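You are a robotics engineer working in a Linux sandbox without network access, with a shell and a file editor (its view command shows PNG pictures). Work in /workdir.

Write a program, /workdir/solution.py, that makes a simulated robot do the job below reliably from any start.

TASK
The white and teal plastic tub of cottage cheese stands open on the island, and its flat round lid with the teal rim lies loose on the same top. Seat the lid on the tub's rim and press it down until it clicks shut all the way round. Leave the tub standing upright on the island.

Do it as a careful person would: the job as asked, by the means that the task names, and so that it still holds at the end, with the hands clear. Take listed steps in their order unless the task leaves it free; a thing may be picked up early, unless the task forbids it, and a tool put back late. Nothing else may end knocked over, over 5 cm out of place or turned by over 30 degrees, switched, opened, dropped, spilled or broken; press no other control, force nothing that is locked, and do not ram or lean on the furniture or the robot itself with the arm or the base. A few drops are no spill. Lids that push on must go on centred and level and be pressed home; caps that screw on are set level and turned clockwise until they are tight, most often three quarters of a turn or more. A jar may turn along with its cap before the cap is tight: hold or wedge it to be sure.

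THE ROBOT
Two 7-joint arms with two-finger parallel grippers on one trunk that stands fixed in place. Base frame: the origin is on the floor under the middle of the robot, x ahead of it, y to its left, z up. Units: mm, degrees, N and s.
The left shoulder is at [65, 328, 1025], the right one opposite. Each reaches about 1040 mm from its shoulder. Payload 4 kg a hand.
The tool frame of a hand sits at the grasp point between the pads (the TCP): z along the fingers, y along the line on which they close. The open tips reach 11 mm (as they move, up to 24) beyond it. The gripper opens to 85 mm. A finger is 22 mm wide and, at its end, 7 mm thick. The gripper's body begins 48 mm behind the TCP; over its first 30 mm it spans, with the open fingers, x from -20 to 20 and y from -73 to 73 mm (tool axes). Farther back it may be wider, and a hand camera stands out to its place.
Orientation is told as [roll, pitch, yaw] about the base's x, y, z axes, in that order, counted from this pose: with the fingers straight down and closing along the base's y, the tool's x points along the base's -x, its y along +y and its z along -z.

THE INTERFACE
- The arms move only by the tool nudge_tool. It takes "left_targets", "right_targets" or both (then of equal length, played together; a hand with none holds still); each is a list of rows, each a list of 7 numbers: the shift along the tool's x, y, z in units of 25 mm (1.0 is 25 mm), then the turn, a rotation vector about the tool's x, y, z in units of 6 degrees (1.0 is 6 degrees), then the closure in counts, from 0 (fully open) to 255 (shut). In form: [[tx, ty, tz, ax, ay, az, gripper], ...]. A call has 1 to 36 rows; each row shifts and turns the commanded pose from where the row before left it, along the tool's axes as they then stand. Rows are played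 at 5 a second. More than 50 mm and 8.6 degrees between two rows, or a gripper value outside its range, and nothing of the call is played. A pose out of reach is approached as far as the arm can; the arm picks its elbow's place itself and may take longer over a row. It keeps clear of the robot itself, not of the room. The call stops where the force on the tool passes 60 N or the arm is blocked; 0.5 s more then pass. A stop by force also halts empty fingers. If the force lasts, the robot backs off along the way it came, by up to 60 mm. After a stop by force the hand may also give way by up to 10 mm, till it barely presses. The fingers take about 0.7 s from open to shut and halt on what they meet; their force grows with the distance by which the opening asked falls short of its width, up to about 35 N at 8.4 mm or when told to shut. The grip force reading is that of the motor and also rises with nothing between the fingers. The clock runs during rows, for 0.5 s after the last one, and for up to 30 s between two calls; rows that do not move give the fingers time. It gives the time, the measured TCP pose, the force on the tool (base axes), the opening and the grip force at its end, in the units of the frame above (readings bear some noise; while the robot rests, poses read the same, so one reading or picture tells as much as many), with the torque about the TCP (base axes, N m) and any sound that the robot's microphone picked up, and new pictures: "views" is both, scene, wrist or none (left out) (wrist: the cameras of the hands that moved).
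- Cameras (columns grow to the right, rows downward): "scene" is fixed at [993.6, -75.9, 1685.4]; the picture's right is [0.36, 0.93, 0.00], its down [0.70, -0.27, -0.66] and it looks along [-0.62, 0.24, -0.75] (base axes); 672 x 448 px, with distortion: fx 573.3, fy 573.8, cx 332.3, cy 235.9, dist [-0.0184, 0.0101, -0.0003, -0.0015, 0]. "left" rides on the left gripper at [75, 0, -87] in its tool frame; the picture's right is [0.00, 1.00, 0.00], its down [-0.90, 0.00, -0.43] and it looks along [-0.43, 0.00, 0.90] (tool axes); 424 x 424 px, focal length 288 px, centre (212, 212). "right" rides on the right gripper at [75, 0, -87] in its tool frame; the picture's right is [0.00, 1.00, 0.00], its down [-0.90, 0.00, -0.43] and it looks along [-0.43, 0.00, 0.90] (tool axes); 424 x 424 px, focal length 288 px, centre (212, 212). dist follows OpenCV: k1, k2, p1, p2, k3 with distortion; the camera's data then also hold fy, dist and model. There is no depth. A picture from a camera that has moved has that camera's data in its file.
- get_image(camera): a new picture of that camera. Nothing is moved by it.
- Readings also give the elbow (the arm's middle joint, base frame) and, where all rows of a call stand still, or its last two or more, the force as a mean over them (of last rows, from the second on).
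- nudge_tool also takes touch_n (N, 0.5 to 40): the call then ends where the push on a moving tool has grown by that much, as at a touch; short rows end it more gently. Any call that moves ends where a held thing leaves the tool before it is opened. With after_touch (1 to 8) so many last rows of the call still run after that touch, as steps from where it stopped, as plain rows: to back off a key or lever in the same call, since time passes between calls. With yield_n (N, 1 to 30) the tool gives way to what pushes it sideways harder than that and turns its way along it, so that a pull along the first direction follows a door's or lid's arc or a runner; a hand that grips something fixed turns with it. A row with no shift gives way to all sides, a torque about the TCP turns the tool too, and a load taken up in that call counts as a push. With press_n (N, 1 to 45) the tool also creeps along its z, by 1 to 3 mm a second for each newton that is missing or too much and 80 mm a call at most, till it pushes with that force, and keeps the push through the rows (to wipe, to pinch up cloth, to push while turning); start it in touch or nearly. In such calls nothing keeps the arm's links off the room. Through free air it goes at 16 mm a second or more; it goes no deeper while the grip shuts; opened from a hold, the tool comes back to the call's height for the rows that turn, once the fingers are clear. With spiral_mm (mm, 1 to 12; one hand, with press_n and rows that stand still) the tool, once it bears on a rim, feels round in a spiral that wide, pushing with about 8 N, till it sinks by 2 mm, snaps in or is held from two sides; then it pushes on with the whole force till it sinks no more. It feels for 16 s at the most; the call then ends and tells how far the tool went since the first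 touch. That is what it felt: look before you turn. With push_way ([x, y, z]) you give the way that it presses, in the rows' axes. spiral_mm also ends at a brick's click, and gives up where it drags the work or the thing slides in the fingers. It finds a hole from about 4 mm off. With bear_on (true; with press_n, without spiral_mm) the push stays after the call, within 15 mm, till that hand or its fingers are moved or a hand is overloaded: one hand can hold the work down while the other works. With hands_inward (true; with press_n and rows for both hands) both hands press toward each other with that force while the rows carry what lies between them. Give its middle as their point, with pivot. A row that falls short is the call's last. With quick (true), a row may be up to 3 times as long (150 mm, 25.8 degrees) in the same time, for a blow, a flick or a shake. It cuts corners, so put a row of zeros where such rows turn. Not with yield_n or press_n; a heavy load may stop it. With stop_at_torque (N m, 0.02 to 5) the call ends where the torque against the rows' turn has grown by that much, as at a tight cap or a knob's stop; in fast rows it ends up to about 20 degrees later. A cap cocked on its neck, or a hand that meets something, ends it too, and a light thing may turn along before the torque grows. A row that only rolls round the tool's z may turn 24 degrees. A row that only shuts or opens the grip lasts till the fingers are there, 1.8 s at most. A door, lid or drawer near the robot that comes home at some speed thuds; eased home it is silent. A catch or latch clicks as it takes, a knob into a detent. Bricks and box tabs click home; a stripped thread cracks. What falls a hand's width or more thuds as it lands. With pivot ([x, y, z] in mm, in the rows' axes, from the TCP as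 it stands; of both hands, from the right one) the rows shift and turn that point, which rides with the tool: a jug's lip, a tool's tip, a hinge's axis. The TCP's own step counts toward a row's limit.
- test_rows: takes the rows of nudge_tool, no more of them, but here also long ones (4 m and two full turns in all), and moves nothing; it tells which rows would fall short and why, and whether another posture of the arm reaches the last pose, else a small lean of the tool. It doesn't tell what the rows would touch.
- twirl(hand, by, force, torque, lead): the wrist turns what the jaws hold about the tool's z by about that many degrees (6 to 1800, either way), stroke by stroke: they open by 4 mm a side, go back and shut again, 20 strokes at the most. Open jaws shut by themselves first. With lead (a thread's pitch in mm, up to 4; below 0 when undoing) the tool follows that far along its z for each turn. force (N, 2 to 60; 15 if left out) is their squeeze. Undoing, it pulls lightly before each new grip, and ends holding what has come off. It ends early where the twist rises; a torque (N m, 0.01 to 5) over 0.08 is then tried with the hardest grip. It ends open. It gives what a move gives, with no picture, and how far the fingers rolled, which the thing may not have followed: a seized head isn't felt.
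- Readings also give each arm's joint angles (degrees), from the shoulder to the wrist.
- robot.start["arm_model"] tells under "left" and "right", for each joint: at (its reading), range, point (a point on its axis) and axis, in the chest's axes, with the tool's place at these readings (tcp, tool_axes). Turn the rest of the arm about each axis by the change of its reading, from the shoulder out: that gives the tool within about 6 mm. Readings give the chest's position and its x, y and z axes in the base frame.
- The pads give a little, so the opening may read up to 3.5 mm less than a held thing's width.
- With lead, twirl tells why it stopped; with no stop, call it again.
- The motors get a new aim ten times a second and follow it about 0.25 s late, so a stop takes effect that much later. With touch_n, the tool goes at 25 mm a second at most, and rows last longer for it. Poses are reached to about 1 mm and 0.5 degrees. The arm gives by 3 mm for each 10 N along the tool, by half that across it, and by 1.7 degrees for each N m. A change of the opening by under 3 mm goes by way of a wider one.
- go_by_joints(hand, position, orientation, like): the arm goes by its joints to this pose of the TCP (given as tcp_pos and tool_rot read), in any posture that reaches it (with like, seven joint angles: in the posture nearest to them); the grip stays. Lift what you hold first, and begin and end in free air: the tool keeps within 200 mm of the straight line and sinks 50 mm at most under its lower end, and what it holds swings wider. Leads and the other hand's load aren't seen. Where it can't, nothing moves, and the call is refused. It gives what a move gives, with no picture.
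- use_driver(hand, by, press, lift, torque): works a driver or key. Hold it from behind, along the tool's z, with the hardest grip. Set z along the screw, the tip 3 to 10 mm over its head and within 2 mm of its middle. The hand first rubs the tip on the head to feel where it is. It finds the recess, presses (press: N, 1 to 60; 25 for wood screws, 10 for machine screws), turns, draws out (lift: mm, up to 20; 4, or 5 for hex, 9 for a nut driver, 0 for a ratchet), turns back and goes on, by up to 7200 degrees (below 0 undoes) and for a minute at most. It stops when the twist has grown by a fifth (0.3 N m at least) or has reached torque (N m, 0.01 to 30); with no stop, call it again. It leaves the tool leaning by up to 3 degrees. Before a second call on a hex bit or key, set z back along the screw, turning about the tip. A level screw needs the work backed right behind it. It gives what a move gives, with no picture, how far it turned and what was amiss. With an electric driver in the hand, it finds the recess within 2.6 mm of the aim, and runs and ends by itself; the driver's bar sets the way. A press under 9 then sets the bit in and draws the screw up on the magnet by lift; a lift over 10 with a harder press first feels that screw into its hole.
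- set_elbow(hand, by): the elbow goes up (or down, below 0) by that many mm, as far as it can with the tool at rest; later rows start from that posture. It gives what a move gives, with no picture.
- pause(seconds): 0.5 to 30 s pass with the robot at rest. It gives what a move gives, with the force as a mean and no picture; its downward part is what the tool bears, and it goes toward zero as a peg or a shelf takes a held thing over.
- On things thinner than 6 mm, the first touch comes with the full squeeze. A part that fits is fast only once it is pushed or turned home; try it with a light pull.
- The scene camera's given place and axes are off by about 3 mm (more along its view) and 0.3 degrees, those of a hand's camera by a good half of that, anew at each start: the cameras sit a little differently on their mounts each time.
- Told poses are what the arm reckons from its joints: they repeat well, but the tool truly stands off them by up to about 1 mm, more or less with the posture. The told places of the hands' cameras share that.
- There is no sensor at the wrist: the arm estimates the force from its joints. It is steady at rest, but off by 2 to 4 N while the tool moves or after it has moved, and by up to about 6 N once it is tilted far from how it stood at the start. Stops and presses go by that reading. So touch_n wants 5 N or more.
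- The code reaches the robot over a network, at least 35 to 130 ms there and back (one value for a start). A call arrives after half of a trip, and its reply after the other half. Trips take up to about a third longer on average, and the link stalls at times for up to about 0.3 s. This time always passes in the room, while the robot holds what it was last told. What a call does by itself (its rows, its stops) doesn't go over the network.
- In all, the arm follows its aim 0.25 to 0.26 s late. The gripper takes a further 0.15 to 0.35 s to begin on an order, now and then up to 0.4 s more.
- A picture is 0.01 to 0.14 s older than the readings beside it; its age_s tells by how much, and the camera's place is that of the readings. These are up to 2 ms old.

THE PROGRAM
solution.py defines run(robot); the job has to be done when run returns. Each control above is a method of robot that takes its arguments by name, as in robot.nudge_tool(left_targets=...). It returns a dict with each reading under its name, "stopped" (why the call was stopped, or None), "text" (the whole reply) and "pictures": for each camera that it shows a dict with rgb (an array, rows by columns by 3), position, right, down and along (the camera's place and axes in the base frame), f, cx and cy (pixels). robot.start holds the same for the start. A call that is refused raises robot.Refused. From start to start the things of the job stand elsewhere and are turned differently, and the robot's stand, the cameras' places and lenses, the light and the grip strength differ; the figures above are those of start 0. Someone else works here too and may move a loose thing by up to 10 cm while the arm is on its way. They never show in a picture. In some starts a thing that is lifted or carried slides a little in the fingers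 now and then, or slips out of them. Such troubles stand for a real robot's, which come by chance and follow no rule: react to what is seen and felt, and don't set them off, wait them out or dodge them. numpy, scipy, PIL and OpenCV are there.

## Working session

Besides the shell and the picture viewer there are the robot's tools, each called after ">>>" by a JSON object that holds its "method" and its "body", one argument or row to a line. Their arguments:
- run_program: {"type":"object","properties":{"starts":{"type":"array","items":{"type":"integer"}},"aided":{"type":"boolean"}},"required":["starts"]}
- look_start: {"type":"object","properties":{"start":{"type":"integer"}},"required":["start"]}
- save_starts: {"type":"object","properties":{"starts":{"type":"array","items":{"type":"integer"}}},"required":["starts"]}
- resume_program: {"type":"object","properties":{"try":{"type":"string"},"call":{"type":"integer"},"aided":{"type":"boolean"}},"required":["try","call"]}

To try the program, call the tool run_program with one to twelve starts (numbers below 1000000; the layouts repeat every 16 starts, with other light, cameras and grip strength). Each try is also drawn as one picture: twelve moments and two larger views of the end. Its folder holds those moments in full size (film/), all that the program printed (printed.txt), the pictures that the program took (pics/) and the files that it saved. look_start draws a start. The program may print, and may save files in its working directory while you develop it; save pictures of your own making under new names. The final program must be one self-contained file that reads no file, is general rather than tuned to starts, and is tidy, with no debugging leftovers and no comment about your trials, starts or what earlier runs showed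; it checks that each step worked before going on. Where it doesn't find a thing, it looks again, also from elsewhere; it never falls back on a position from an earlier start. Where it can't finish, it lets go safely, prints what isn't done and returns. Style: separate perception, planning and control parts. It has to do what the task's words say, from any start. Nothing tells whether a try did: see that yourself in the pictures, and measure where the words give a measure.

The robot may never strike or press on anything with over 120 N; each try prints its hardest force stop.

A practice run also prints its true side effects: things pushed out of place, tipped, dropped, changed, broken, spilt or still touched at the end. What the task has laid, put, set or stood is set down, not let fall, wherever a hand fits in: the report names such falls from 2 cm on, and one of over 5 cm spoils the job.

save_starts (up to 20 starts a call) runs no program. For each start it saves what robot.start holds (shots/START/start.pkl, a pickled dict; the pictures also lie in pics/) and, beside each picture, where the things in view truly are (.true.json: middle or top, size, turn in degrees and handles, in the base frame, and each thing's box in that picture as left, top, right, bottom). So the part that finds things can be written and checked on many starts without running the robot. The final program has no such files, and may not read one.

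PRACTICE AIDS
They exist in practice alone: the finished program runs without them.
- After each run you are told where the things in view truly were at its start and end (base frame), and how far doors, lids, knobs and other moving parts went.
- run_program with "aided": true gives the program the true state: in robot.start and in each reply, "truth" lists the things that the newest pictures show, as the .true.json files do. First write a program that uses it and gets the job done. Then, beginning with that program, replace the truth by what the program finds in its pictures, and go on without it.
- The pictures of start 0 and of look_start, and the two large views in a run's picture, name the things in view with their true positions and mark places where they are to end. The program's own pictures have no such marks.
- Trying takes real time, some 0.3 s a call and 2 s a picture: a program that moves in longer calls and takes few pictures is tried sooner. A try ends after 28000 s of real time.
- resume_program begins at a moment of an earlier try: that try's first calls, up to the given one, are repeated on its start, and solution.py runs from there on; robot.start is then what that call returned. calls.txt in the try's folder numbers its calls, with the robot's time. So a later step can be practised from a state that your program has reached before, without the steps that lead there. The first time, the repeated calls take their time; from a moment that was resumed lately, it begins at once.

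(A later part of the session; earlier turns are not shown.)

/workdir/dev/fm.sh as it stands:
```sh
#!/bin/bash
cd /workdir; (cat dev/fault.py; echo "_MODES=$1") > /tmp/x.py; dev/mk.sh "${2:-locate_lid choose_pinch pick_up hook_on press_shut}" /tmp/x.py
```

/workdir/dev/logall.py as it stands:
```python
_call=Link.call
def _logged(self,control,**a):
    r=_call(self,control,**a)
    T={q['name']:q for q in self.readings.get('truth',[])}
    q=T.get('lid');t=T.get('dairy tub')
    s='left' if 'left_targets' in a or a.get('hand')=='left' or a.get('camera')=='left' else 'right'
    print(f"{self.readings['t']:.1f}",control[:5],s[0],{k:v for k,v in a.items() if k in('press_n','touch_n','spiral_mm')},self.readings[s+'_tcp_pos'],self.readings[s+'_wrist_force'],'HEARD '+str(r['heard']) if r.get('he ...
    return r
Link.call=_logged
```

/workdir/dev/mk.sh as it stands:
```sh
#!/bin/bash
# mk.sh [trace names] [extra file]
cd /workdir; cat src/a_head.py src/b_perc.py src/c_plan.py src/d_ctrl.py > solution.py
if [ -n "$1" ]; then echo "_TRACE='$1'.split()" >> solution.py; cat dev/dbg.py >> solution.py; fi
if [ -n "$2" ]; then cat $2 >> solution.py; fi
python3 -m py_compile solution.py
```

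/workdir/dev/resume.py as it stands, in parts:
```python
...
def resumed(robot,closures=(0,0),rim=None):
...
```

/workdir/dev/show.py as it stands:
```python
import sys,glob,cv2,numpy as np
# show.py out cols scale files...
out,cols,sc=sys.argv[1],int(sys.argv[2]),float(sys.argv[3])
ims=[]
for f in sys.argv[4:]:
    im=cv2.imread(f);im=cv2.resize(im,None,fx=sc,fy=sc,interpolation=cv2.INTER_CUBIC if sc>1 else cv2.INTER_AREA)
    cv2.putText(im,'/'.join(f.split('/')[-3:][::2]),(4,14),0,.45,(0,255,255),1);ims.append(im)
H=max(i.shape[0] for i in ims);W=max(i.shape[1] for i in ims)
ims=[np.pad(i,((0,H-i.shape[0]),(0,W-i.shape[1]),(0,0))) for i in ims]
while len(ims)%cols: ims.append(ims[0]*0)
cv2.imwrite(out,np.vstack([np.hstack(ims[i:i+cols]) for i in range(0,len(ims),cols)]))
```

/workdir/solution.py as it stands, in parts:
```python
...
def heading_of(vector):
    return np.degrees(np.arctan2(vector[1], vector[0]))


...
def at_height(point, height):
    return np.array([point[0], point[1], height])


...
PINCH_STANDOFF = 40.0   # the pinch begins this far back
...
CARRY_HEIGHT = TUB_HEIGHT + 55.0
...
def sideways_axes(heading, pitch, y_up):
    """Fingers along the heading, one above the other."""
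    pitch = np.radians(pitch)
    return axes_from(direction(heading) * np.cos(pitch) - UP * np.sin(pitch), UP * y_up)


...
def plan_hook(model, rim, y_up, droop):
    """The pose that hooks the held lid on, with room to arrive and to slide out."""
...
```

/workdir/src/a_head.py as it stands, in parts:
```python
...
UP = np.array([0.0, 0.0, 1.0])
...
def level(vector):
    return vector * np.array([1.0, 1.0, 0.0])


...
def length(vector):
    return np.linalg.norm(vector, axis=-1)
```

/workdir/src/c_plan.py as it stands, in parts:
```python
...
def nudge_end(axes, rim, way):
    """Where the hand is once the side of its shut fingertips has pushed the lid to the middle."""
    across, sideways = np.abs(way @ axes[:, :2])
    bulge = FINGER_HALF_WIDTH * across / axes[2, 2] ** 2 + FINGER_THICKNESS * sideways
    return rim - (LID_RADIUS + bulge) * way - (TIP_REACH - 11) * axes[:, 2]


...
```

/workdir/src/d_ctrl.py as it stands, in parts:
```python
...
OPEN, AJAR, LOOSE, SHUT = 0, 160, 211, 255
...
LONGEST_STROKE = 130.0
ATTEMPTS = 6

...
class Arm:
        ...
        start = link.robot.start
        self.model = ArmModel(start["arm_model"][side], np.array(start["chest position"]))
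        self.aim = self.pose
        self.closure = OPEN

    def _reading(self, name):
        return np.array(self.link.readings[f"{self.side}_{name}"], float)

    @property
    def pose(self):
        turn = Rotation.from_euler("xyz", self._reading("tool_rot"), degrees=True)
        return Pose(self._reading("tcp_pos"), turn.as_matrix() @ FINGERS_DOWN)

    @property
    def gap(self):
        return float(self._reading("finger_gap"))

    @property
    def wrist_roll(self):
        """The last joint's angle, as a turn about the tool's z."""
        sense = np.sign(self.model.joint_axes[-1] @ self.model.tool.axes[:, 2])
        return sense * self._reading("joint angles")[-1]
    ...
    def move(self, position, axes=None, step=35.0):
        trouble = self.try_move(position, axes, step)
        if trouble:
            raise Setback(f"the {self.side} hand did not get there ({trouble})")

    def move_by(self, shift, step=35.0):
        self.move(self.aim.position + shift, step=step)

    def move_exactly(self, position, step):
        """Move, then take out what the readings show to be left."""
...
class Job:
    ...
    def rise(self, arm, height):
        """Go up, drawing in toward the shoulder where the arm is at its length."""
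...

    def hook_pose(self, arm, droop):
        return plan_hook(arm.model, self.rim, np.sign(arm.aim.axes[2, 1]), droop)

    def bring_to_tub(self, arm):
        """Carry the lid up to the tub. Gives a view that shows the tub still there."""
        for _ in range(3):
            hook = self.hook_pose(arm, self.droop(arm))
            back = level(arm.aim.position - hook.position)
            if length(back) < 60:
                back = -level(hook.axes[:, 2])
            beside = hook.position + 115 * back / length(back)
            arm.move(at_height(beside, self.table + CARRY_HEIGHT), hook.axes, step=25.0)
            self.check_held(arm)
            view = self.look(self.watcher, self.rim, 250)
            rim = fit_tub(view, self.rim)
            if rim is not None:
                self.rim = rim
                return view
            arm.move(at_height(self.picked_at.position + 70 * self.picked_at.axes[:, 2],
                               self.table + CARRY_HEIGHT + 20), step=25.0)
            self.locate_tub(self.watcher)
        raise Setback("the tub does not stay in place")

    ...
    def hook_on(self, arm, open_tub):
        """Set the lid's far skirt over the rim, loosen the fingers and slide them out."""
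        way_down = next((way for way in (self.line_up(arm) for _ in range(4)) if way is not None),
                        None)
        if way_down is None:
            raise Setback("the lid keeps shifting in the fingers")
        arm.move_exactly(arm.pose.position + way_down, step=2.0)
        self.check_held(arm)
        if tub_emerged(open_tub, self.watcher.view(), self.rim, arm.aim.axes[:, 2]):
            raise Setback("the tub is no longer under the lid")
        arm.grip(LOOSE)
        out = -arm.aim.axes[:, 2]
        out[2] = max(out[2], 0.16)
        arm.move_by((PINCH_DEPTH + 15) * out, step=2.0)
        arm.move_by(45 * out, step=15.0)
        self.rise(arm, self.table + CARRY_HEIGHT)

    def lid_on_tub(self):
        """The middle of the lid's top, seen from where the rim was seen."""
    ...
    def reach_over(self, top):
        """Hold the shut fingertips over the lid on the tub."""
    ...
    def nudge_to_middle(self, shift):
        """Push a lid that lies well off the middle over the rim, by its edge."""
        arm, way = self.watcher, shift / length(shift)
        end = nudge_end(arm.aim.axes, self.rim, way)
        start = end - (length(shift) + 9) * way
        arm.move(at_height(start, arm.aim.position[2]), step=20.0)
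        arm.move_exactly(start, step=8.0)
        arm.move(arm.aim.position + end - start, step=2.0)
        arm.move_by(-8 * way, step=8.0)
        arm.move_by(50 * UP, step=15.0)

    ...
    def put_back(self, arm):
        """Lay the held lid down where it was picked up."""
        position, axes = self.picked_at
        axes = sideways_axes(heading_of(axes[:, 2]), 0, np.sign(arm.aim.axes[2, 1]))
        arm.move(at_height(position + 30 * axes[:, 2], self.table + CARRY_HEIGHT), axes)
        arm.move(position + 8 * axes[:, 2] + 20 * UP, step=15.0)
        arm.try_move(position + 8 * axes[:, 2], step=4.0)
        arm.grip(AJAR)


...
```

```bash
cd /workdir && python3 - <<'E'
p='src/d_ctrl.py';s=open(p).read()
s=s.replace('''    def hook_pose(self, arm, droop):''','''    def stand_back(self, arm, inward):
        """Take the carrying hand back above its pinch, this far in from there."""
        position, axes = self.picked_at
        height = self.table + CARRY_HEIGHT + 30
        self.rise(arm, height)
        arm.move(at_height(position + inward * axes[:, 2], height),
                 sideways_axes(heading_of(axes[:, 2]), 0, arm.y_up), step=25.0)

    def hook_pose(self, arm, droop):''')
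s=s.replace("plan_hook(arm.model, self.rim, np.sign(arm.aim.axes[2, 1]), droop)","plan_hook(arm.model, self.rim, arm.y_up, droop)")
s=s.replace('''    @property
    def holds_lid(self):''','''    @property
    def y_up(self):
        return np.sign(self.aim.axes[2, 1])

    @property
    def holds_lid(self):''')
s=s.replace('''            arm.move(at_height(self.picked_at.position + 70 * self.picked_at.axes[:, 2],
                               self.table + CARRY_HEIGHT + 20), step=25.0)
''','''            self.stand_back(arm, 70.0)
''')
s=s.replace('''        arm.move_by(45 * out, step=15.0)
        self.rise(arm, self.table + CARRY_HEIGHT)
''','''        arm.move_by(45 * out, step=15.0)
        self.stand_back(arm, -PINCH_STANDOFF)
''')
s=s.replace('''        axes = sideways_axes(heading_of(axes[:, 2]), 0, np.sign(arm.aim.axes[2, 1]))
        arm.move(at_height(position + 30 * axes[:, 2], self.table + CARRY_HEIGHT), axes)
''','''        self.stand_back(arm, 30.0)
''')
s=s.replace('"""Push a lid that lies well off the middle over the rim, by its edge."""','"""Push a lid that lies off the middle over the rim, by its edge."""')
open(p,'w').write(s)
E
dev/fm.sh "{0:'left',1:'left',2:'over 20 -10',3:'over 18 0',4:'over -12 15',5:'sag 214',6:'sag 211',7:'sag 217',8:'drop',9:'beside',10:'left',11:'over -15 -12'}" "choose_pinch pick_up hook_on nudge_to_middle press_shut"; sed -i "s/^ATTEMPTS = 6/ATTEMPTS = 4/" solution.py
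```

```text
(no output)
```

>>> {"method": "run_program", "body": {
  "starts": [0,1,2,3,4,5,6,7,8,9,10,11],
  "aided": true
}}

```text
start 0: the program ran to its end; ended at 202 s after 114 calls; force stops 0; side effects: none; picture: runs/042_start0/film.png
truly, at the start (base frame, mm): dairy tub middle [709.0, 247.0, 969.0], turned 84.0 degrees; lid middle [643.0, -64.0, 919.0], turned -45.0 degrees
truly, at the end (base frame, mm): dairy tub middle [709.0, 248.0, 969.0], turned 84.0 degrees; lid middle [709.0, 248.0, 1022.0], turned -105.0 degrees
truly, parts that move: island cupboard right door turns from 0 (shut) to 95 (open) degrees: 0 at the start, 0 to 0 on the way, 0 at the end
MODE 0 left
17 choose_pinch ('left', 153, [599.0, -113.0, 921.0], 30, 1) tub[709, 247, 969]t0 lid[643, -64, 919]t0
79 pick_up None tub[709, 247, 969]t0 lid[692, -59, 1081]t2
   reach 103.8 left  row 16 (row 16: the arm would meet the other arm; short by 11.0 mm and 1.0 degrees)
!! 103.8 hook_on the left hand did not get there (left hand out of reach, approached as far as the arm can: row 16 (row 16: the arm would meet the other arm; short by 11.0 mm and 1.0 degrees)) tub[709, 247, 969]t0 lid[709, 247, 1026]t4
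Setback: the left hand did not get there (left hand out of reach, approached as far as the arm can: row 16 (row 16: the arm would meet the other arm; short by 11.0 mm and 1.0 degrees)).
   reach 106.8 left  row 1 (row 1: the arm would meet the other arm; short by 8.0 mm and 0.0 degrees)
148 nudge_to_middle None tub[709, 247, 969]t0 lid[708, 248, 1023]t0
   heard snap 161.1 {'press_n': 24.0}
163 press_shut None tub[709, 248, 969]t0 lid[709, 248, 1022]t0
The lid is shut all round and the tub stands on the island.

start 1: the program ran to its end; ended at 197 s after 108 calls; force stops 0; side effects: none; picture: runs/042_start1/film.png
truly, at the start (base frame, mm): dairy tub middle [498.0, 258.0, 969.0], turned -131.0 degrees; lid middle [679.0, -99.0, 919.0], turned -45.0 degrees
truly, at the end (base frame, mm): dairy tub middle [498.0, 258.0, 969.0], turned -131.0 degrees; lid middle [498.0, 258.0, 1022.0], turned -128.0 degrees
truly, parts that move: island cupboard right door turns from 0 (shut) to 95 (open) degrees: 0 at the start, 0 to 0 on the way, 0 at the end
MODE 1 left
18 choose_pinch ('left', 151, [619.0, -133.0, 912.0], 30, 1) tub[498, 258, 969]t0 lid[679, -99, 919]t0
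79 pick_up None tub[498, 258, 969]t0 lid[711, -80, 1081]t2
   reach 112.3 left  row 3 (row 3: joint 4 at its end (1 is at the shoulder); short by 3.0 mm and 0.0 degrees)
!! 112.3 hook_on the left hand did not get there (left hand out of reach, approached as far as the arm can: row 3 (row 3: joint 4 at its end (1 is at the shoulder); short by 3.0 mm and 0.0 degrees)) tub[498, 258, 969]t0 lid[497, 258, 1023]t0
Setback: the left hand did not get there (left hand out of reach, approached as far as the arm can: row 3 (row 3: joint 4 at its end (1 is at the shoulder); short by 3.0 mm and 0.0 degrees)).
   heard snap 153.8 {'press_n': 24.0}
156 press_shut None tub[498, 258, 969]t0 lid[498, 258, 1022]t0
The lid is shut all round and the tub stands on the island.

start 2: the program ran to its end; ended at 219 s after 130 calls; force stops 0; side effects: none; picture: runs/042_start2/film.png
truly, at the start (base frame, mm): dairy tub middle [479.0, 175.0, 969.0], turned 15.0 degrees; lid middle [643.0, -63.0, 919.0], turned -45.0 degrees
truly, at the end (base frame, mm): dairy tub middle [478.0, 173.0, 969.0], turned 12.0 degrees; lid middle [535.0, 202.0, 961.0], turned -40.0 degrees
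truly, parts that move: island cupboard right door turns from 0 (shut) to 95 (open) degrees: 0 at the start, 0 to 0 on the way, 0 at the end
MODE 2 over 20 -10
18 choose_pinch ('right', 78, [624.0, -137.0, 918.0], 45, 1) tub[479, 175, 969]t0 lid[643, -63, 919]t0
83 pick_up None tub[479, 175, 969]t0 lid[697, -66, 1082]t2
   INJECT drop tub[480, 174, 969]t0 lid[506, 191, 1024]t11
!! 95.1 hook_on the lid has slipped out of the fingers tub[480, 174, 969]t0 lid[506, 191, 1024]t11
Setback: the lid has slipped out of the fingers.
128 nudge_to_middle None tub[478, 173, 969]t0 lid[535, 202, 961]t73
!! 132.3 press_shut the lid does not lie on the tub tub[478, 173, 969]t0 lid[535, 202, 961]t73
Setback: the lid does not lie on the tub.
Setback: the lid is nowhere to be seen.
Setback: the lid is nowhere to be seen.
Not done: the lid is not shut on the tub.

start 3: the program ran to its end; ended at 163 s after 100 calls; force stops 0; side effects: none; picture: runs/042_start3/film.png
truly, at the start (base frame, mm): dairy tub middle [545.0, 59.0, 969.0], turned -99.0 degrees; lid middle [679.0, -99.0, 919.0], turned -45.0 degrees
truly, at the end (base frame, mm): dairy tub middle [546.0, 59.0, 969.0], turned -99.0 degrees; lid middle [546.0, 59.0, 1022.0], turned -28.0 degrees
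truly, parts that move: island cupboard right door turns from 0 (shut) to 95 (open) degrees: 0 at the start, 0 to 0 on the way, 0 at the end
MODE 3 over 18 0
17 choose_pinch ('right', 67, [628.0, -146.0, 921.0], 45, 1) tub[545, 59, 969]t0 lid[679, -99, 919]t0
86 pick_up None tub[545, 59, 969]t0 lid[701, -76, 1081]t1
   INJECT drop tub[545, 59, 969]t0 lid[545, 59, 1023]t0
!! 95.7 hook_on the lid has slipped out of the fingers tub[545, 59, 969]t0 lid[545, 59, 1023]t0
Setback: the lid has slipped out of the fingers.
   heard snap 122.8 {'press_n': 24.0}
125 press_shut None tub[545, 59, 969]t0 lid[545, 59, 1022]t0
The lid is shut all round and the tub stands on the island.

start 4: the program ran to its end; ended at 165 s after 101 calls; force stops 0; side effects: none; picture: runs/042_start4/film.png
truly, at the start (base frame, mm): dairy tub middle [774.0, 223.0, 969.0], turned -83.0 degrees; lid middle [679.0, -169.0, 919.0], turned -45.0 degrees
truly, at the end (base frame, mm): dairy tub middle [775.0, 223.0, 969.0], turned -82.0 degrees; lid middle [775.0, 223.0, 1022.0], turned -56.0 degrees; large paddle board middle [1008.0, 556.0, 922.0], turned -99.0 degrees
truly, parts that move: island cupboard right door turns from 0 (shut) to 95 (open) degrees: 0 at the start, 0 to 0 on the way, 0 at the end
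MODE 4 over -12 15
18 choose_pinch ('right', 65, [633.0, -213.0, 918.0], 46, 1) tub[774, 223, 969]t0 lid[679, -169, 919]t0
66 pick_up None tub[774, 223, 969]t0 lid[707, -139, 1081]t2
   INJECT drop tub[774, 223, 969]t0 lid[741, 214, 1024]t12
!! 78.2 hook_on the lid has slipped out of the fingers tub[774, 223, 969]t0 lid[741, 214, 1024]t12
Setback: the lid has slipped out of the fingers.
111 nudge_to_middle None tub[774, 223, 969]t0 lid[775, 223, 1023]t0
   heard snap 123.9 {'press_n': 24.0}
126 press_shut None tub[774, 223, 969]t0 lid[774, 223, 1022]t0
The lid is shut all round and the tub stands on the island.

start 5: the program ran to its end; ended at 278 s after 157 calls; force stops 0; side effects: none; picture: runs/042_start5/film.png
truly, at the start (base frame, mm): dairy tub middle [637.0, 131.0, 969.0], turned -118.0 degrees; lid middle [714.0, -134.0, 919.0], turned -45.0 degrees
truly, at the end (base frame, mm): dairy tub middle [637.0, 131.0, 969.0], turned -118.0 degrees; lid middle [637.0, 131.0, 1022.0], turned 134.0 degrees
truly, parts that move: island cupboard right door turns from 0 (shut) to 95 (open) degrees: 0 at the start, 0 to 0 on the way, 0 at the end
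MODE 5 sag 214
18 choose_pinch ('right', 66, [670.0, -182.0, 919.0], 45, 1) tub[637, 131, 969]t0 lid[714, -134, 919]t0
90 pick_up None tub[637, 131, 969]t0 lid[738, -110, 1082]t1
   INJECT sag 0.0 tub[637, 131, 969]t0 lid[816, -139, 919]t180
Setback: the lid has slipped out of the fingers.
120 choose_pinch ('right', 133, [726.0, -234.0, 918.0], 46, 1) tub[637, 131, 969]t0 lid[816, -139, 919]t180
201 pick_up None tub[637, 131, 969]t0 lid[795, -168, 1083]t2
226 hook_on [ -43.   39.  -22.  108.   81.  -68. -121.] tub[637, 131, 969]t0 lid[637, 131, 1023]t0
   heard snap 236.1 {'press_n': 24.0}
238 press_shut None tub[637, 131, 969]t0 lid[637, 131, 1022]t0
The lid is shut all round and the tub stands on the island.

start 6: the program ran to its end; ended at 258 s after 156 calls; force stops 0; side effects: none; picture: runs/042_start6/film.png
truly, at the start (base frame, mm): dairy tub middle [544.0, 95.0, 969.0], turned -35.0 degrees; lid middle [679.0, -170.0, 919.0], turned -45.0 degrees
truly, at the end (base frame, mm): dairy tub middle [543.0, 91.0, 969.0], turned -35.0 degrees; lid middle [543.0, 91.0, 1022.0], turned 151.0 degrees
truly, parts that move: island cupboard right door turns from 0 (shut) to 95 (open) degrees: 0 at the start, 0 to 0 on the way, 0 at the end
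MODE 6 sag 211
18 choose_pinch ('right', 64, [635.0, -217.0, 916.0], 45, 1) tub[544, 95, 969]t0 lid[679, -170, 919]t0
85 pick_up None tub[544, 95, 969]t0 lid[704, -145, 1082]t1
   heard thud 87.5 {}
   INJECT sag 0.0 tub[544, 95, 969]t0 lid[690, -159, 919]t180
Setback: the lid has slipped out of the fingers.
112 choose_pinch ('right', 79, [636.0, -216.0, 918.0], 45, 1) tub[544, 95, 969]t0 lid[690, -159, 919]t180
169 pick_up None tub[544, 95, 969]t0 lid[705, -148, 1082]t2
189 hook_on [ -61.   36.  -40.  125.   81.  -63. -110.] tub[544, 95, 969]t0 lid[546, 97, 1026]t4
203 nudge_to_middle None tub[542, 91, 969]t0 lid[542, 91, 1023]t0
   heard snap 217.0 {'press_n': 24.0}
219 press_shut None tub[542, 91, 969]t0 lid[542, 91, 1022]t0
The lid is shut all round and the tub stands on the island.

start 7: the program ran to its end; ended at 186 s after 100 calls; force stops 0; side effects: yoghurt tub/cap on the floor; yoghurt tub/cap was dropped, not set down; picture: runs/042_start7/film.png
truly, at the start (base frame, mm): dairy tub middle [737.0, 262.0, 969.0], turned -162.0 degrees
truly, at the end (base frame, mm): dairy tub middle [737.0, 262.0, 969.0], turned -162.0 degrees
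truly, parts that move: island cupboard right door turns from 0 (shut) to 95 (open) degrees: 0 at the start, 0 to 0 on the way, 0 at the end
MODE 7 sag 217
18 choose_pinch ('right', 67, [667.0, -182.0, 917.0], 45, 1) tub[737, 262, 969]t0 lid[714, -134, 919]t0
88 pick_up None tub[737, 262, 969]t0 lid[736, -112, 1066]t21
   heard thud 90.0 {}
   INJECT sag 0.0 tub[737, 262, 969]t0 lid[693, -152, 919]t180
Setback: the lid has slipped out of the fingers.
115 choose_pinch ('right', 37, [668.0, -178.0, 917.0], 45, 1) tub[737, 262, 969]t0 lid[693, -152, 919]t180
173 pick_up None tub[737, 262, 969]t0 lid[680, -121, 1082]t3
Setback: the held lid cannot be seen.
Setback: the held lid cannot be seen.
Setback: the held lid cannot be seen.
   heard thud, thud 184.3 {}
Not done: the lid is not shut on the tub.

start 8: the program ran to its end; ended at 479 s after 261 calls; force stops 0; side effects: none; picture: runs/042_start8/film.png
truly, at the start (base frame, mm): dairy tub middle [701.0, -67.0, 969.0], turned 176.0 degrees; lid middle [410.0, 50.0, 919.0], turned -90.0 degrees
truly, at the end (base frame, mm): dairy tub middle [701.0, -67.0, 969.0], turned 176.0 degrees; lid middle [701.0, -67.0, 1022.0], turned 40.0 degrees
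MODE 8 drop
17 choose_pinch ('right', 392, [450.0, -234.0, 919.0], 75, 1) tub[701, -67, 969]t0 lid[410, 50, 919]t0
118 pick_up None tub[701, -67, 969]t0 lid[479, -130, 1083]t2
   heard thud 120.3 {}
   INJECT drop tub[701, -67, 969]t0 lid[464, -206, 919]t180
Setback: the lid has slipped out of the fingers.
149 choose_pinch ('right', 132, [462.0, -235.0, 918.0], 75, 1) tub[701, -67, 969]t0 lid[464, -206, 919]t180
   heard thud 207.7 {}
   stop 207.7 stopped in row 15 (right hand): the held thing left the tool; the commanded pose is now the measured one
!! 207.7 pick_up the right hand did not get there (stopped in row 15 (right hand): the held thing left the tool; the commanded pose is now the measured one) tub[701, -67, 969]t0 lid[360, -128, 919]t180
Setback: the right hand did not get there (stopped in row 15 (right hand): the held thing left the tool; the commanded pose is now the measured one).
233 choose_pinch ('right', 252, [459.0, -236.0, 918.0], 75, 1) tub[701, -67, 969]t0 lid[360, -128, 919]t180
!! 303.5 pick_up the lid has slipped out of the fingers tub[701, -67, 969]t0 lid[507, -88, 921]t179
Setback: the lid has slipped out of the fingers.
327 choose_pinch ('right', 246, [506.0, -235.0, 918.0], 75, 1) tub[701, -67, 969]t0 lid[507, -88, 919]t180
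406 pick_up None tub[701, -67, 969]t0 lid[533, -137, 1081]t3
428 hook_on [ -45.   38.   -5.  103.  113. -103. -126.] tub[701, -67, 969]t0 lid[701, -67, 1023]t0
   heard snap 437.3 {'press_n': 24.0}
439 press_shut None tub[701, -67, 969]t0 lid[701, -67, 1022]t0
The lid is shut all round and the tub stands on the island.

start 9: the program ran to its end; ended at 240 s after 148 calls; force stops 0; side effects: none; picture: runs/042_start9/film.png
truly, at the start (base frame, mm): dairy tub middle [778.0, -21.0, 969.0], turned 123.0 degrees; lid middle [679.0, -99.0, 919.0], turned -45.0 degrees
truly, at the end (base frame, mm): dairy tub middle [778.0, -21.0, 969.0], turned 123.0 degrees; lid middle [778.0, -21.0, 1022.0], turned 127.0 degrees
truly, parts that move: island cupboard right door turns from 0 (shut) to 95 (open) degrees: 0 at the start, 0 to 0 on the way, 0 at the end
MODE 9 beside
17 choose_pinch ('right', 69, [630.0, -148.0, 919.0], 45, 1) tub[778, -21, 969]t0 lid[679, -99, 919]t0
84 pick_up None tub[778, -21, 969]t0 lid[681, -96, 1082]t1
   INJECT drop tub[778, -21, 969]t0 lid[735, -120, 919]t180
!! 91.8 hook_on the lid has slipped out of the fingers tub[778, -21, 969]t0 lid[735, -120, 919]t180
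Setback: the lid has slipped out of the fingers.
113 choose_pinch ('right', 90, [672.0, -184.0, 918.0], 45, 1) tub[778, -21, 969]t0 lid[735, -120, 919]t180
170 pick_up None tub[778, -21, 969]t0 lid[722, -134, 1080]t3
190 hook_on [ -39.   32.  -20.  123.   73.  -71. -112.] tub[778, -21, 969]t0 lid[778, -21, 1023]t0
   heard snap 200.0 {'press_n': 24.0}
202 press_shut None tub[778, -21, 969]t0 lid[778, -21, 1022]t0
The lid is shut all round and the tub stands on the island.

start 10: the program ran to its end; ended at 95 s after 45 calls; force stops 0; side effects: yoghurt tub/cap is still touched; picture: runs/042_start10/film.png
truly, at the start (base frame, mm): dairy tub middle [452.0, 398.0, 969.0], turned -171.0 degrees; lid middle [679.0, -99.0, 919.0], turned -45.0 degrees
truly, at the end (base frame, mm): dairy tub middle [452.0, 398.0, 969.0], turned -171.0 degrees; lid middle [612.0, 69.0, 1100.0], turned -80.0 degrees
truly, parts that move: island cupboard right door turns from 0 (shut) to 95 (open) degrees: 0 at the start, 0 to 0 on the way, 0 at the end
MODE 10 left
19 choose_pinch ('left', 166, [605.0, -118.0, 918.0], 31, 1) tub[452, 398, 969]t0 lid[679, -99, 919]t0
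86 pick_up None tub[452, 398, 969]t0 lid[697, -66, 1082]t2
   reach 89.5 left  row 11 (row 11: joint 4 at its end (1 is at the shoulder); short by 21.0 mm and 4.0 degrees)
Setback: the left hand did not get there (left hand out of reach, approached as far as the arm can: row 11 (row 11: joint 4 at its end (1 is at the shoulder); short by 21.0 mm and 4.0 degrees)).
   reach 91.5 left  row 1 (row 1: joint 4 at its end (1 is at the shoulder); short by 11.0 mm and 2.0 degrees)
Setback: the left hand did not get there (left hand out of reach, approached as far as the arm can: row 1 (row 1: joint 4 at its end (1 is at the shoulder); short by 11.0 mm and 2.0 degrees)).
   reach 92.5 left  row 1 (row 1: joint 4 at its end (1 is at the shoulder); short by 22.0 mm and 4.0 degrees)
Setback: the left hand did not get there (left hand out of reach, approached as far as the arm can: row 1 (row 1: joint 4 at its end (1 is at the shoulder); short by 22.0 mm and 4.0 degrees)).
   reach 93.6 left  row 1 (row 1: joint 4 at its end (1 is at the shoulder); short by 21.0 mm and 4.0 degrees)
Setback: the left hand did not get there (left hand out of reach, approached as far as the arm can: row 1 (row 1: joint 4 at its end (1 is at the shoulder); short by 21.0 mm and 4.0 degrees)).
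   reach 95.0 left  row 4 (row 4: the arm would meet the other arm; short by 18.0 mm and 3.0 degrees)
Not done: the lid is not shut on the tub.

start 11: the program ran to its end; ended at 288 s after 176 calls; force stops 0; side effects: none; picture: runs/042_start11/film.png
truly, at the start (base frame, mm): dairy tub middle [593.0, 104.0, 969.0], turned -79.0 degrees; lid middle [643.0, -134.0, 919.0], turned -45.0 degrees
truly, at the end (base frame, mm): dairy tub middle [594.0, 104.0, 969.0], turned -79.0 degrees; lid middle [594.0, 104.0, 1022.0], turned -26.0 degrees
truly, parts that move: island cupboard right door turns from 0 (shut) to 95 (open) degrees: 0 at the start, 0 to 0 on the way, 0 at the end
MODE 11 over -15 -12
18 choose_pinch ('right', 69, [611.0, -196.0, 920.0], 45, 1) tub[593, 104, 969]t0 lid[643, -134, 919]t0
68 pick_up None tub[593, 104, 969]t0 lid[687, -118, 1082]t2
   INJECT drop tub[593, 104, 969]t0 lid[627, 15, 919]t0
!! 78.3 hook_on the lid has slipped out of the fingers tub[593, 104, 969]t0 lid[627, 15, 919]t0
Setback: the lid has slipped out of the fingers.
94 choose_pinch ('right', 197, [533.0, -109.0, 918.0], 60, 1) tub[593, 104, 969]t0 lid[627, 15, 919]t0
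195 pick_up None tub[593, 104, 969]t0 lid[579, -26, 1082]t2
218 hook_on [-29.  27.  -2. 132.  88. -88.  69.] tub[593, 104, 969]t0 lid[594, 105, 1026]t4
233 nudge_to_middle None tub[593, 104, 969]t0 lid[593, 104, 1023]t0
   heard snap 246.5 {'press_n': 24.0}
248 press_shut None tub[593, 104, 969]t0 lid[593, 104, 1022]t0
The lid is shut all round and the tub stands on the island.
```

```bash
cd /workdir && awk '$2>110 && $2<133' runs/042_start2/calls.txt | tr '\n' ';'; echo; ls runs/042_start2/pics | grep png | sed -n 18,32p | tr '\n' ' '; echo; ls runs/042_start7/pics | grep png | tail -8| tr '\n' ' '; echo; awk '$2>160' runs/042_start7/calls.txt | tr '\n' ';'; echo; awk '$2>196 && $2<209' runs/042_start8/calls.txt | tr '\n' ';'; echo;  awk '$2>292 && $2<305' runs/042_start8/calls.txt | tr '\n' ';'
```

```text
64 111.8 s nudge_tool;65 111.8 s get_image;66 112.8 s nudge_tool;67 112.8 s get_image;68 115.8 s nudge_tool;69 117.6 s nudge_tool;70 117.6 s get_image;71 119.0 s nudge_tool;72 120.8 s nudge_tool;73 121.5 s nudge_tool;74 126.3 s nudge_tool;75 127.0 s nudge_tool;76 128.4 s nudge_tool;77 129.7 s nudge_tool;78 132.3 s nudge_tool;79 132.3 s get_image;80 132.4 s get_image;81 132.5 s get_image;82 132.6 s get_image;
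068_right.png 073_right.png 074_left.png 079_left.png 081_left.png 083_left.png 087_left.png 097_left.png 098_right.png 099_left.png 100_scene.png 105_right.png 107_right.png 109_right.png 112_right.png 
079_right.png 084_right.png 093_right.png 100_left.png 101_right.png 112_right.png 115_right.png 116_right.png 
86 160.5 s nudge_tool;87 163.2 s nudge_tool;88 164.8 s nudge_tool;89 169.1 s nudge_tool;90 172.7 s nudge_tool;91 172.8 s get_image;92 173.7 s nudge_tool;93 173.8 s get_image;94 174.0 s get_image;95 175.5 s nudge_tool;96 178.5 s nudge_tool;97 180.1 s nudge_tool;98 182.5 s nudge_tool;99 184.3 s nudge_tool;100 186.1 s nudge_tool;
98 196.2 s nudge_tool;99 197.4 s nudge_tool;100 199.3 s nudge_tool;101 200.7 s nudge_tool;102 204.2 s nudge_tool;103 207.7 s nudge_tool;
146 293.4 s nudge_tool;147 293.4 s get_image;148 293.5 s get_image;149 295.1 s nudge_tool;150 296.7 s nudge_tool;151 299.0 s nudge_tool;152 300.2 s nudge_tool;153 302.1 s nudge_tool;154 303.5 s nudge_tool;
```

```bash
cd /workdir && P=runs/042_start2/pics; Q=runs/042_start7/pics; python3 dev/show.py dev/v.png 3 0.9 $P/083_left.png $P/087_left.png $P/097_left.png $Q/093_right.png $Q/101_right.png $Q/112_right.png
```

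```text
(no output)
```

View /workdir/dev/v.png

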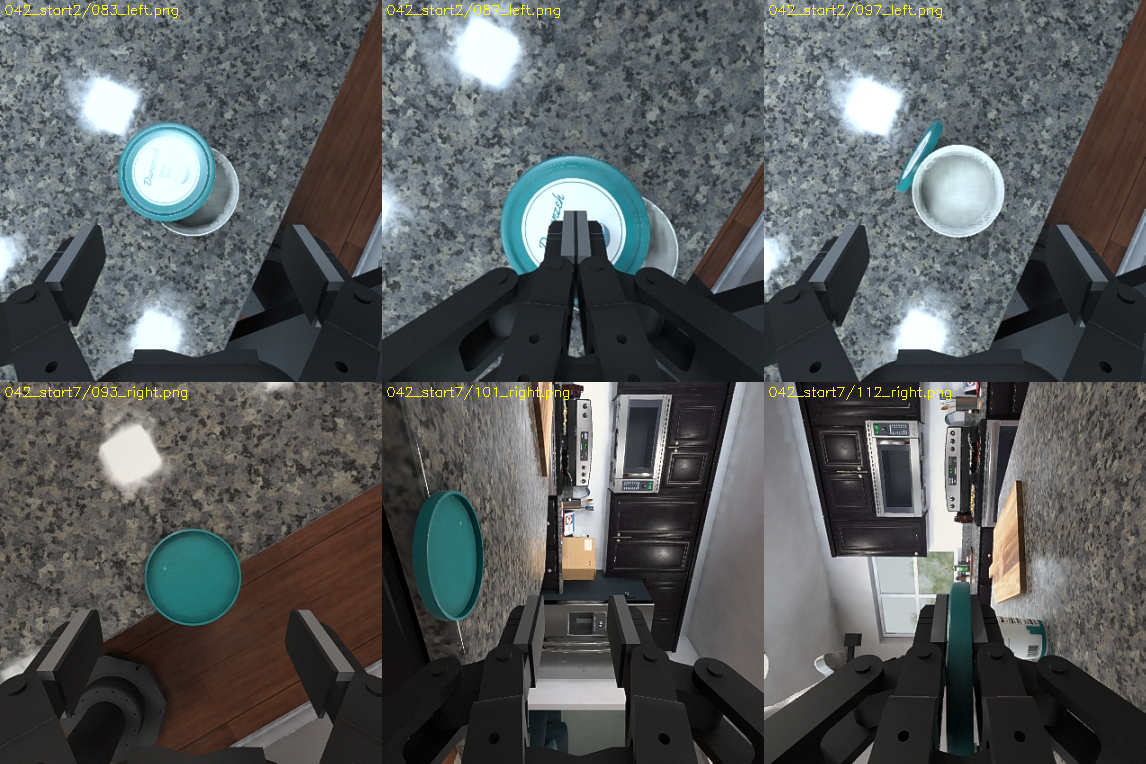

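```bash
cd /workdir && cat > dev/x14.py <<'E'
def run(robot):
    job=resumed(robot,(SHUT,OPEN),[481.5,175.5,1022.9])
    arm=job.watcher
    top=job.lid_on_tub();shift=level(job.rim-top);job.reach_over(top);way=shift/length(shift)
    print(arm.aim.axes[:,2],arm.aim.axes[:,0],way)
    end = nudge_end(arm.aim.axes, job.rim, way)
    start = end - (length(shift) + 9) * way
    arm.move(at_height(start, arm.aim.position[2]), step=20.0)
    arm.move_by(-25*UP)
    arm.move_exactly(start, step=8.0)
    for k in range(8): arm.move_by(5*way,step=2.0)
E
(cat dev/resume.py dev/logall.py dev/x14.py) > /tmp/x.py; dev/mk.sh "lid_on_tub" /tmp/x.py
```

```text
(no output)
```

>>> {"method": "resume_program", "body": {
  "try": "runs/042_start2",
  "call": 65,
  "aided": true
}}

```text
start 2: the program ran to its end; ended at 131 s after 17 calls; force stops 0; side effects: yoghurt tub/cap is still touched; picture: runs/043_start2/film.png
truly, at the start (base frame, mm): dairy tub middle [479.0, 175.0, 969.0], turned 15.0 degrees; lid middle [643.0, -63.0, 919.0], turned -45.0 degrees
truly, at the end (base frame, mm): dairy tub middle [476.0, 172.0, 969.0], turned 12.0 degrees; lid middle [515.0, 194.0, 979.0], turned -60.0 degrees
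truly, parts that move: island cupboard right door turns from 0 (shut) to 95 (open) degrees: 0 at the start, 0 to 0 on the way, 0 at the end
112.6 nudge l {} [453.2, 186.0, 1161.8] [-0.1, 0.1, 0.3]  ([506.0, 191.0, 1024.0], 11, [1008.0, 1041.0]) ([480.0, 174.0], 0) 
112.6 get_i l {} [453.2, 186.0, 1161.8] [-0.1, 0.1, 0.3]  ([506.0, 191.0, 1024.0], 11, [1008.0, 1041.0]) ([480.0, 174.0], 0) 
113 lid_on_tub [25.2 13.5  4.9] tub[480, 174, 969]t0 lid[506, 191, 1024]t11
115.5 nudge l {} [453.1, 185.9, 1161.8] [-0.4, 0.1, 0.5]  ([506.0, 191.0, 1024.0], 11, [1008.0, 1041.0]) ([480.0, 174.0], 0) 
117.2 nudge l {} [511.5, 187.0, 1078.3] [0.8, -0.7, 0.0]  ([506.0, 191.0, 1024.0], 11, [1008.0, 1041.0]) ([480.0, 174.0], 0) 
117.2 get_i l {} [511.5, 187.0, 1078.3] [0.8, -0.7, 0.0]  ([506.0, 191.0, 1024.0], 11, [1008.0, 1041.0]) ([480.0, 174.0], 0) 
[ 0.2 -0.1 -1. ] [ 0.9 -0.3  0.3] [-0.9 -0.5 -0. ]
118.6 nudge l {} [566.0, 224.0, 1078.0] [-1.4, -0.7, -0.3]  ([506.0, 191.0, 1024.0], 11, [1008.0, 1041.0]) ([480.0, 174.0], 0) 
119.4 nudge l {} [565.5, 223.4, 1053.8] [0.1, -0.1, -0.3]  ([506.0, 191.0, 1024.0], 11, [1008.0, 1041.0]) ([480.0, 174.0], 0) 
120.5 nudge l {} [566.5, 223.4, 1034.9] [0.0, 0.2, 0.5]  ([506.0, 191.0, 1024.0], 11, [1008.0, 1041.0]) ([480.0, 174.0], 0) 
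121.3 nudge l {} [566.4, 223.4, 1035.0] [0.0, 0.5, 0.4]  ([506.0, 191.0, 1024.0], 11, [1008.0, 1041.0]) ([480.0, 174.0], 0) 
122.5 nudge l {} [561.2, 221.7, 1035.1] [1.2, 0.7, -0.2]  ([506.0, 191.0, 1024.0], 11, [1008.0, 1041.0]) ([480.0, 174.0], 0) 
123.6 nudge l {} [557.4, 218.7, 1035.5] [1.8, 1.3, -0.1]  ([506.0, 191.0, 1024.0], 11, [1008.0, 1041.0]) ([480.0, 174.0], 0) 
124.8 nudge l {} [552.6, 216.2, 1035.4] [0.8, 1.2, 0.2]  ([501.0, 191.0, 1026.0], 15, [1005.0, 1047.0]) ([480.0, 174.0], 0) 
125.9 nudge l {} [548.6, 214.4, 1035.3] [1.2, 0.8, 1.1]  ([498.0, 191.0, 1029.0], 19, [1003.0, 1055.0]) ([480.0, 174.0], 0) 
127.0 nudge l {} [544.3, 211.3, 1035.6] [1.1, 0.9, 0.2]  ([496.0, 190.0, 1034.0], 29, [997.0, 1070.0]) ([480.0, 174.0], 0) 
128.2 nudge l {} [539.7, 208.8, 1035.5] [1.4, 1.4, -0.1]  ([496.0, 190.0, 1040.0], 39, [994.0, 1086.0]) ([480.0, 174.0], 0) 
129.3 nudge l {} [535.4, 207.2, 1035.2] [1.3, 1.4, 0.0]  ([518.0, 197.0, 978.0], 94, [914.0, 1043.0]) ([480.0, 174.0], 0) 
130.5 nudge l {} [531.3, 204.9, 1035.9] [2.7, 1.6, 1.8]  ([515.0, 194.0, 979.0], 93, [915.0, 1043.0]) ([476.0, 172.0], 0)
```

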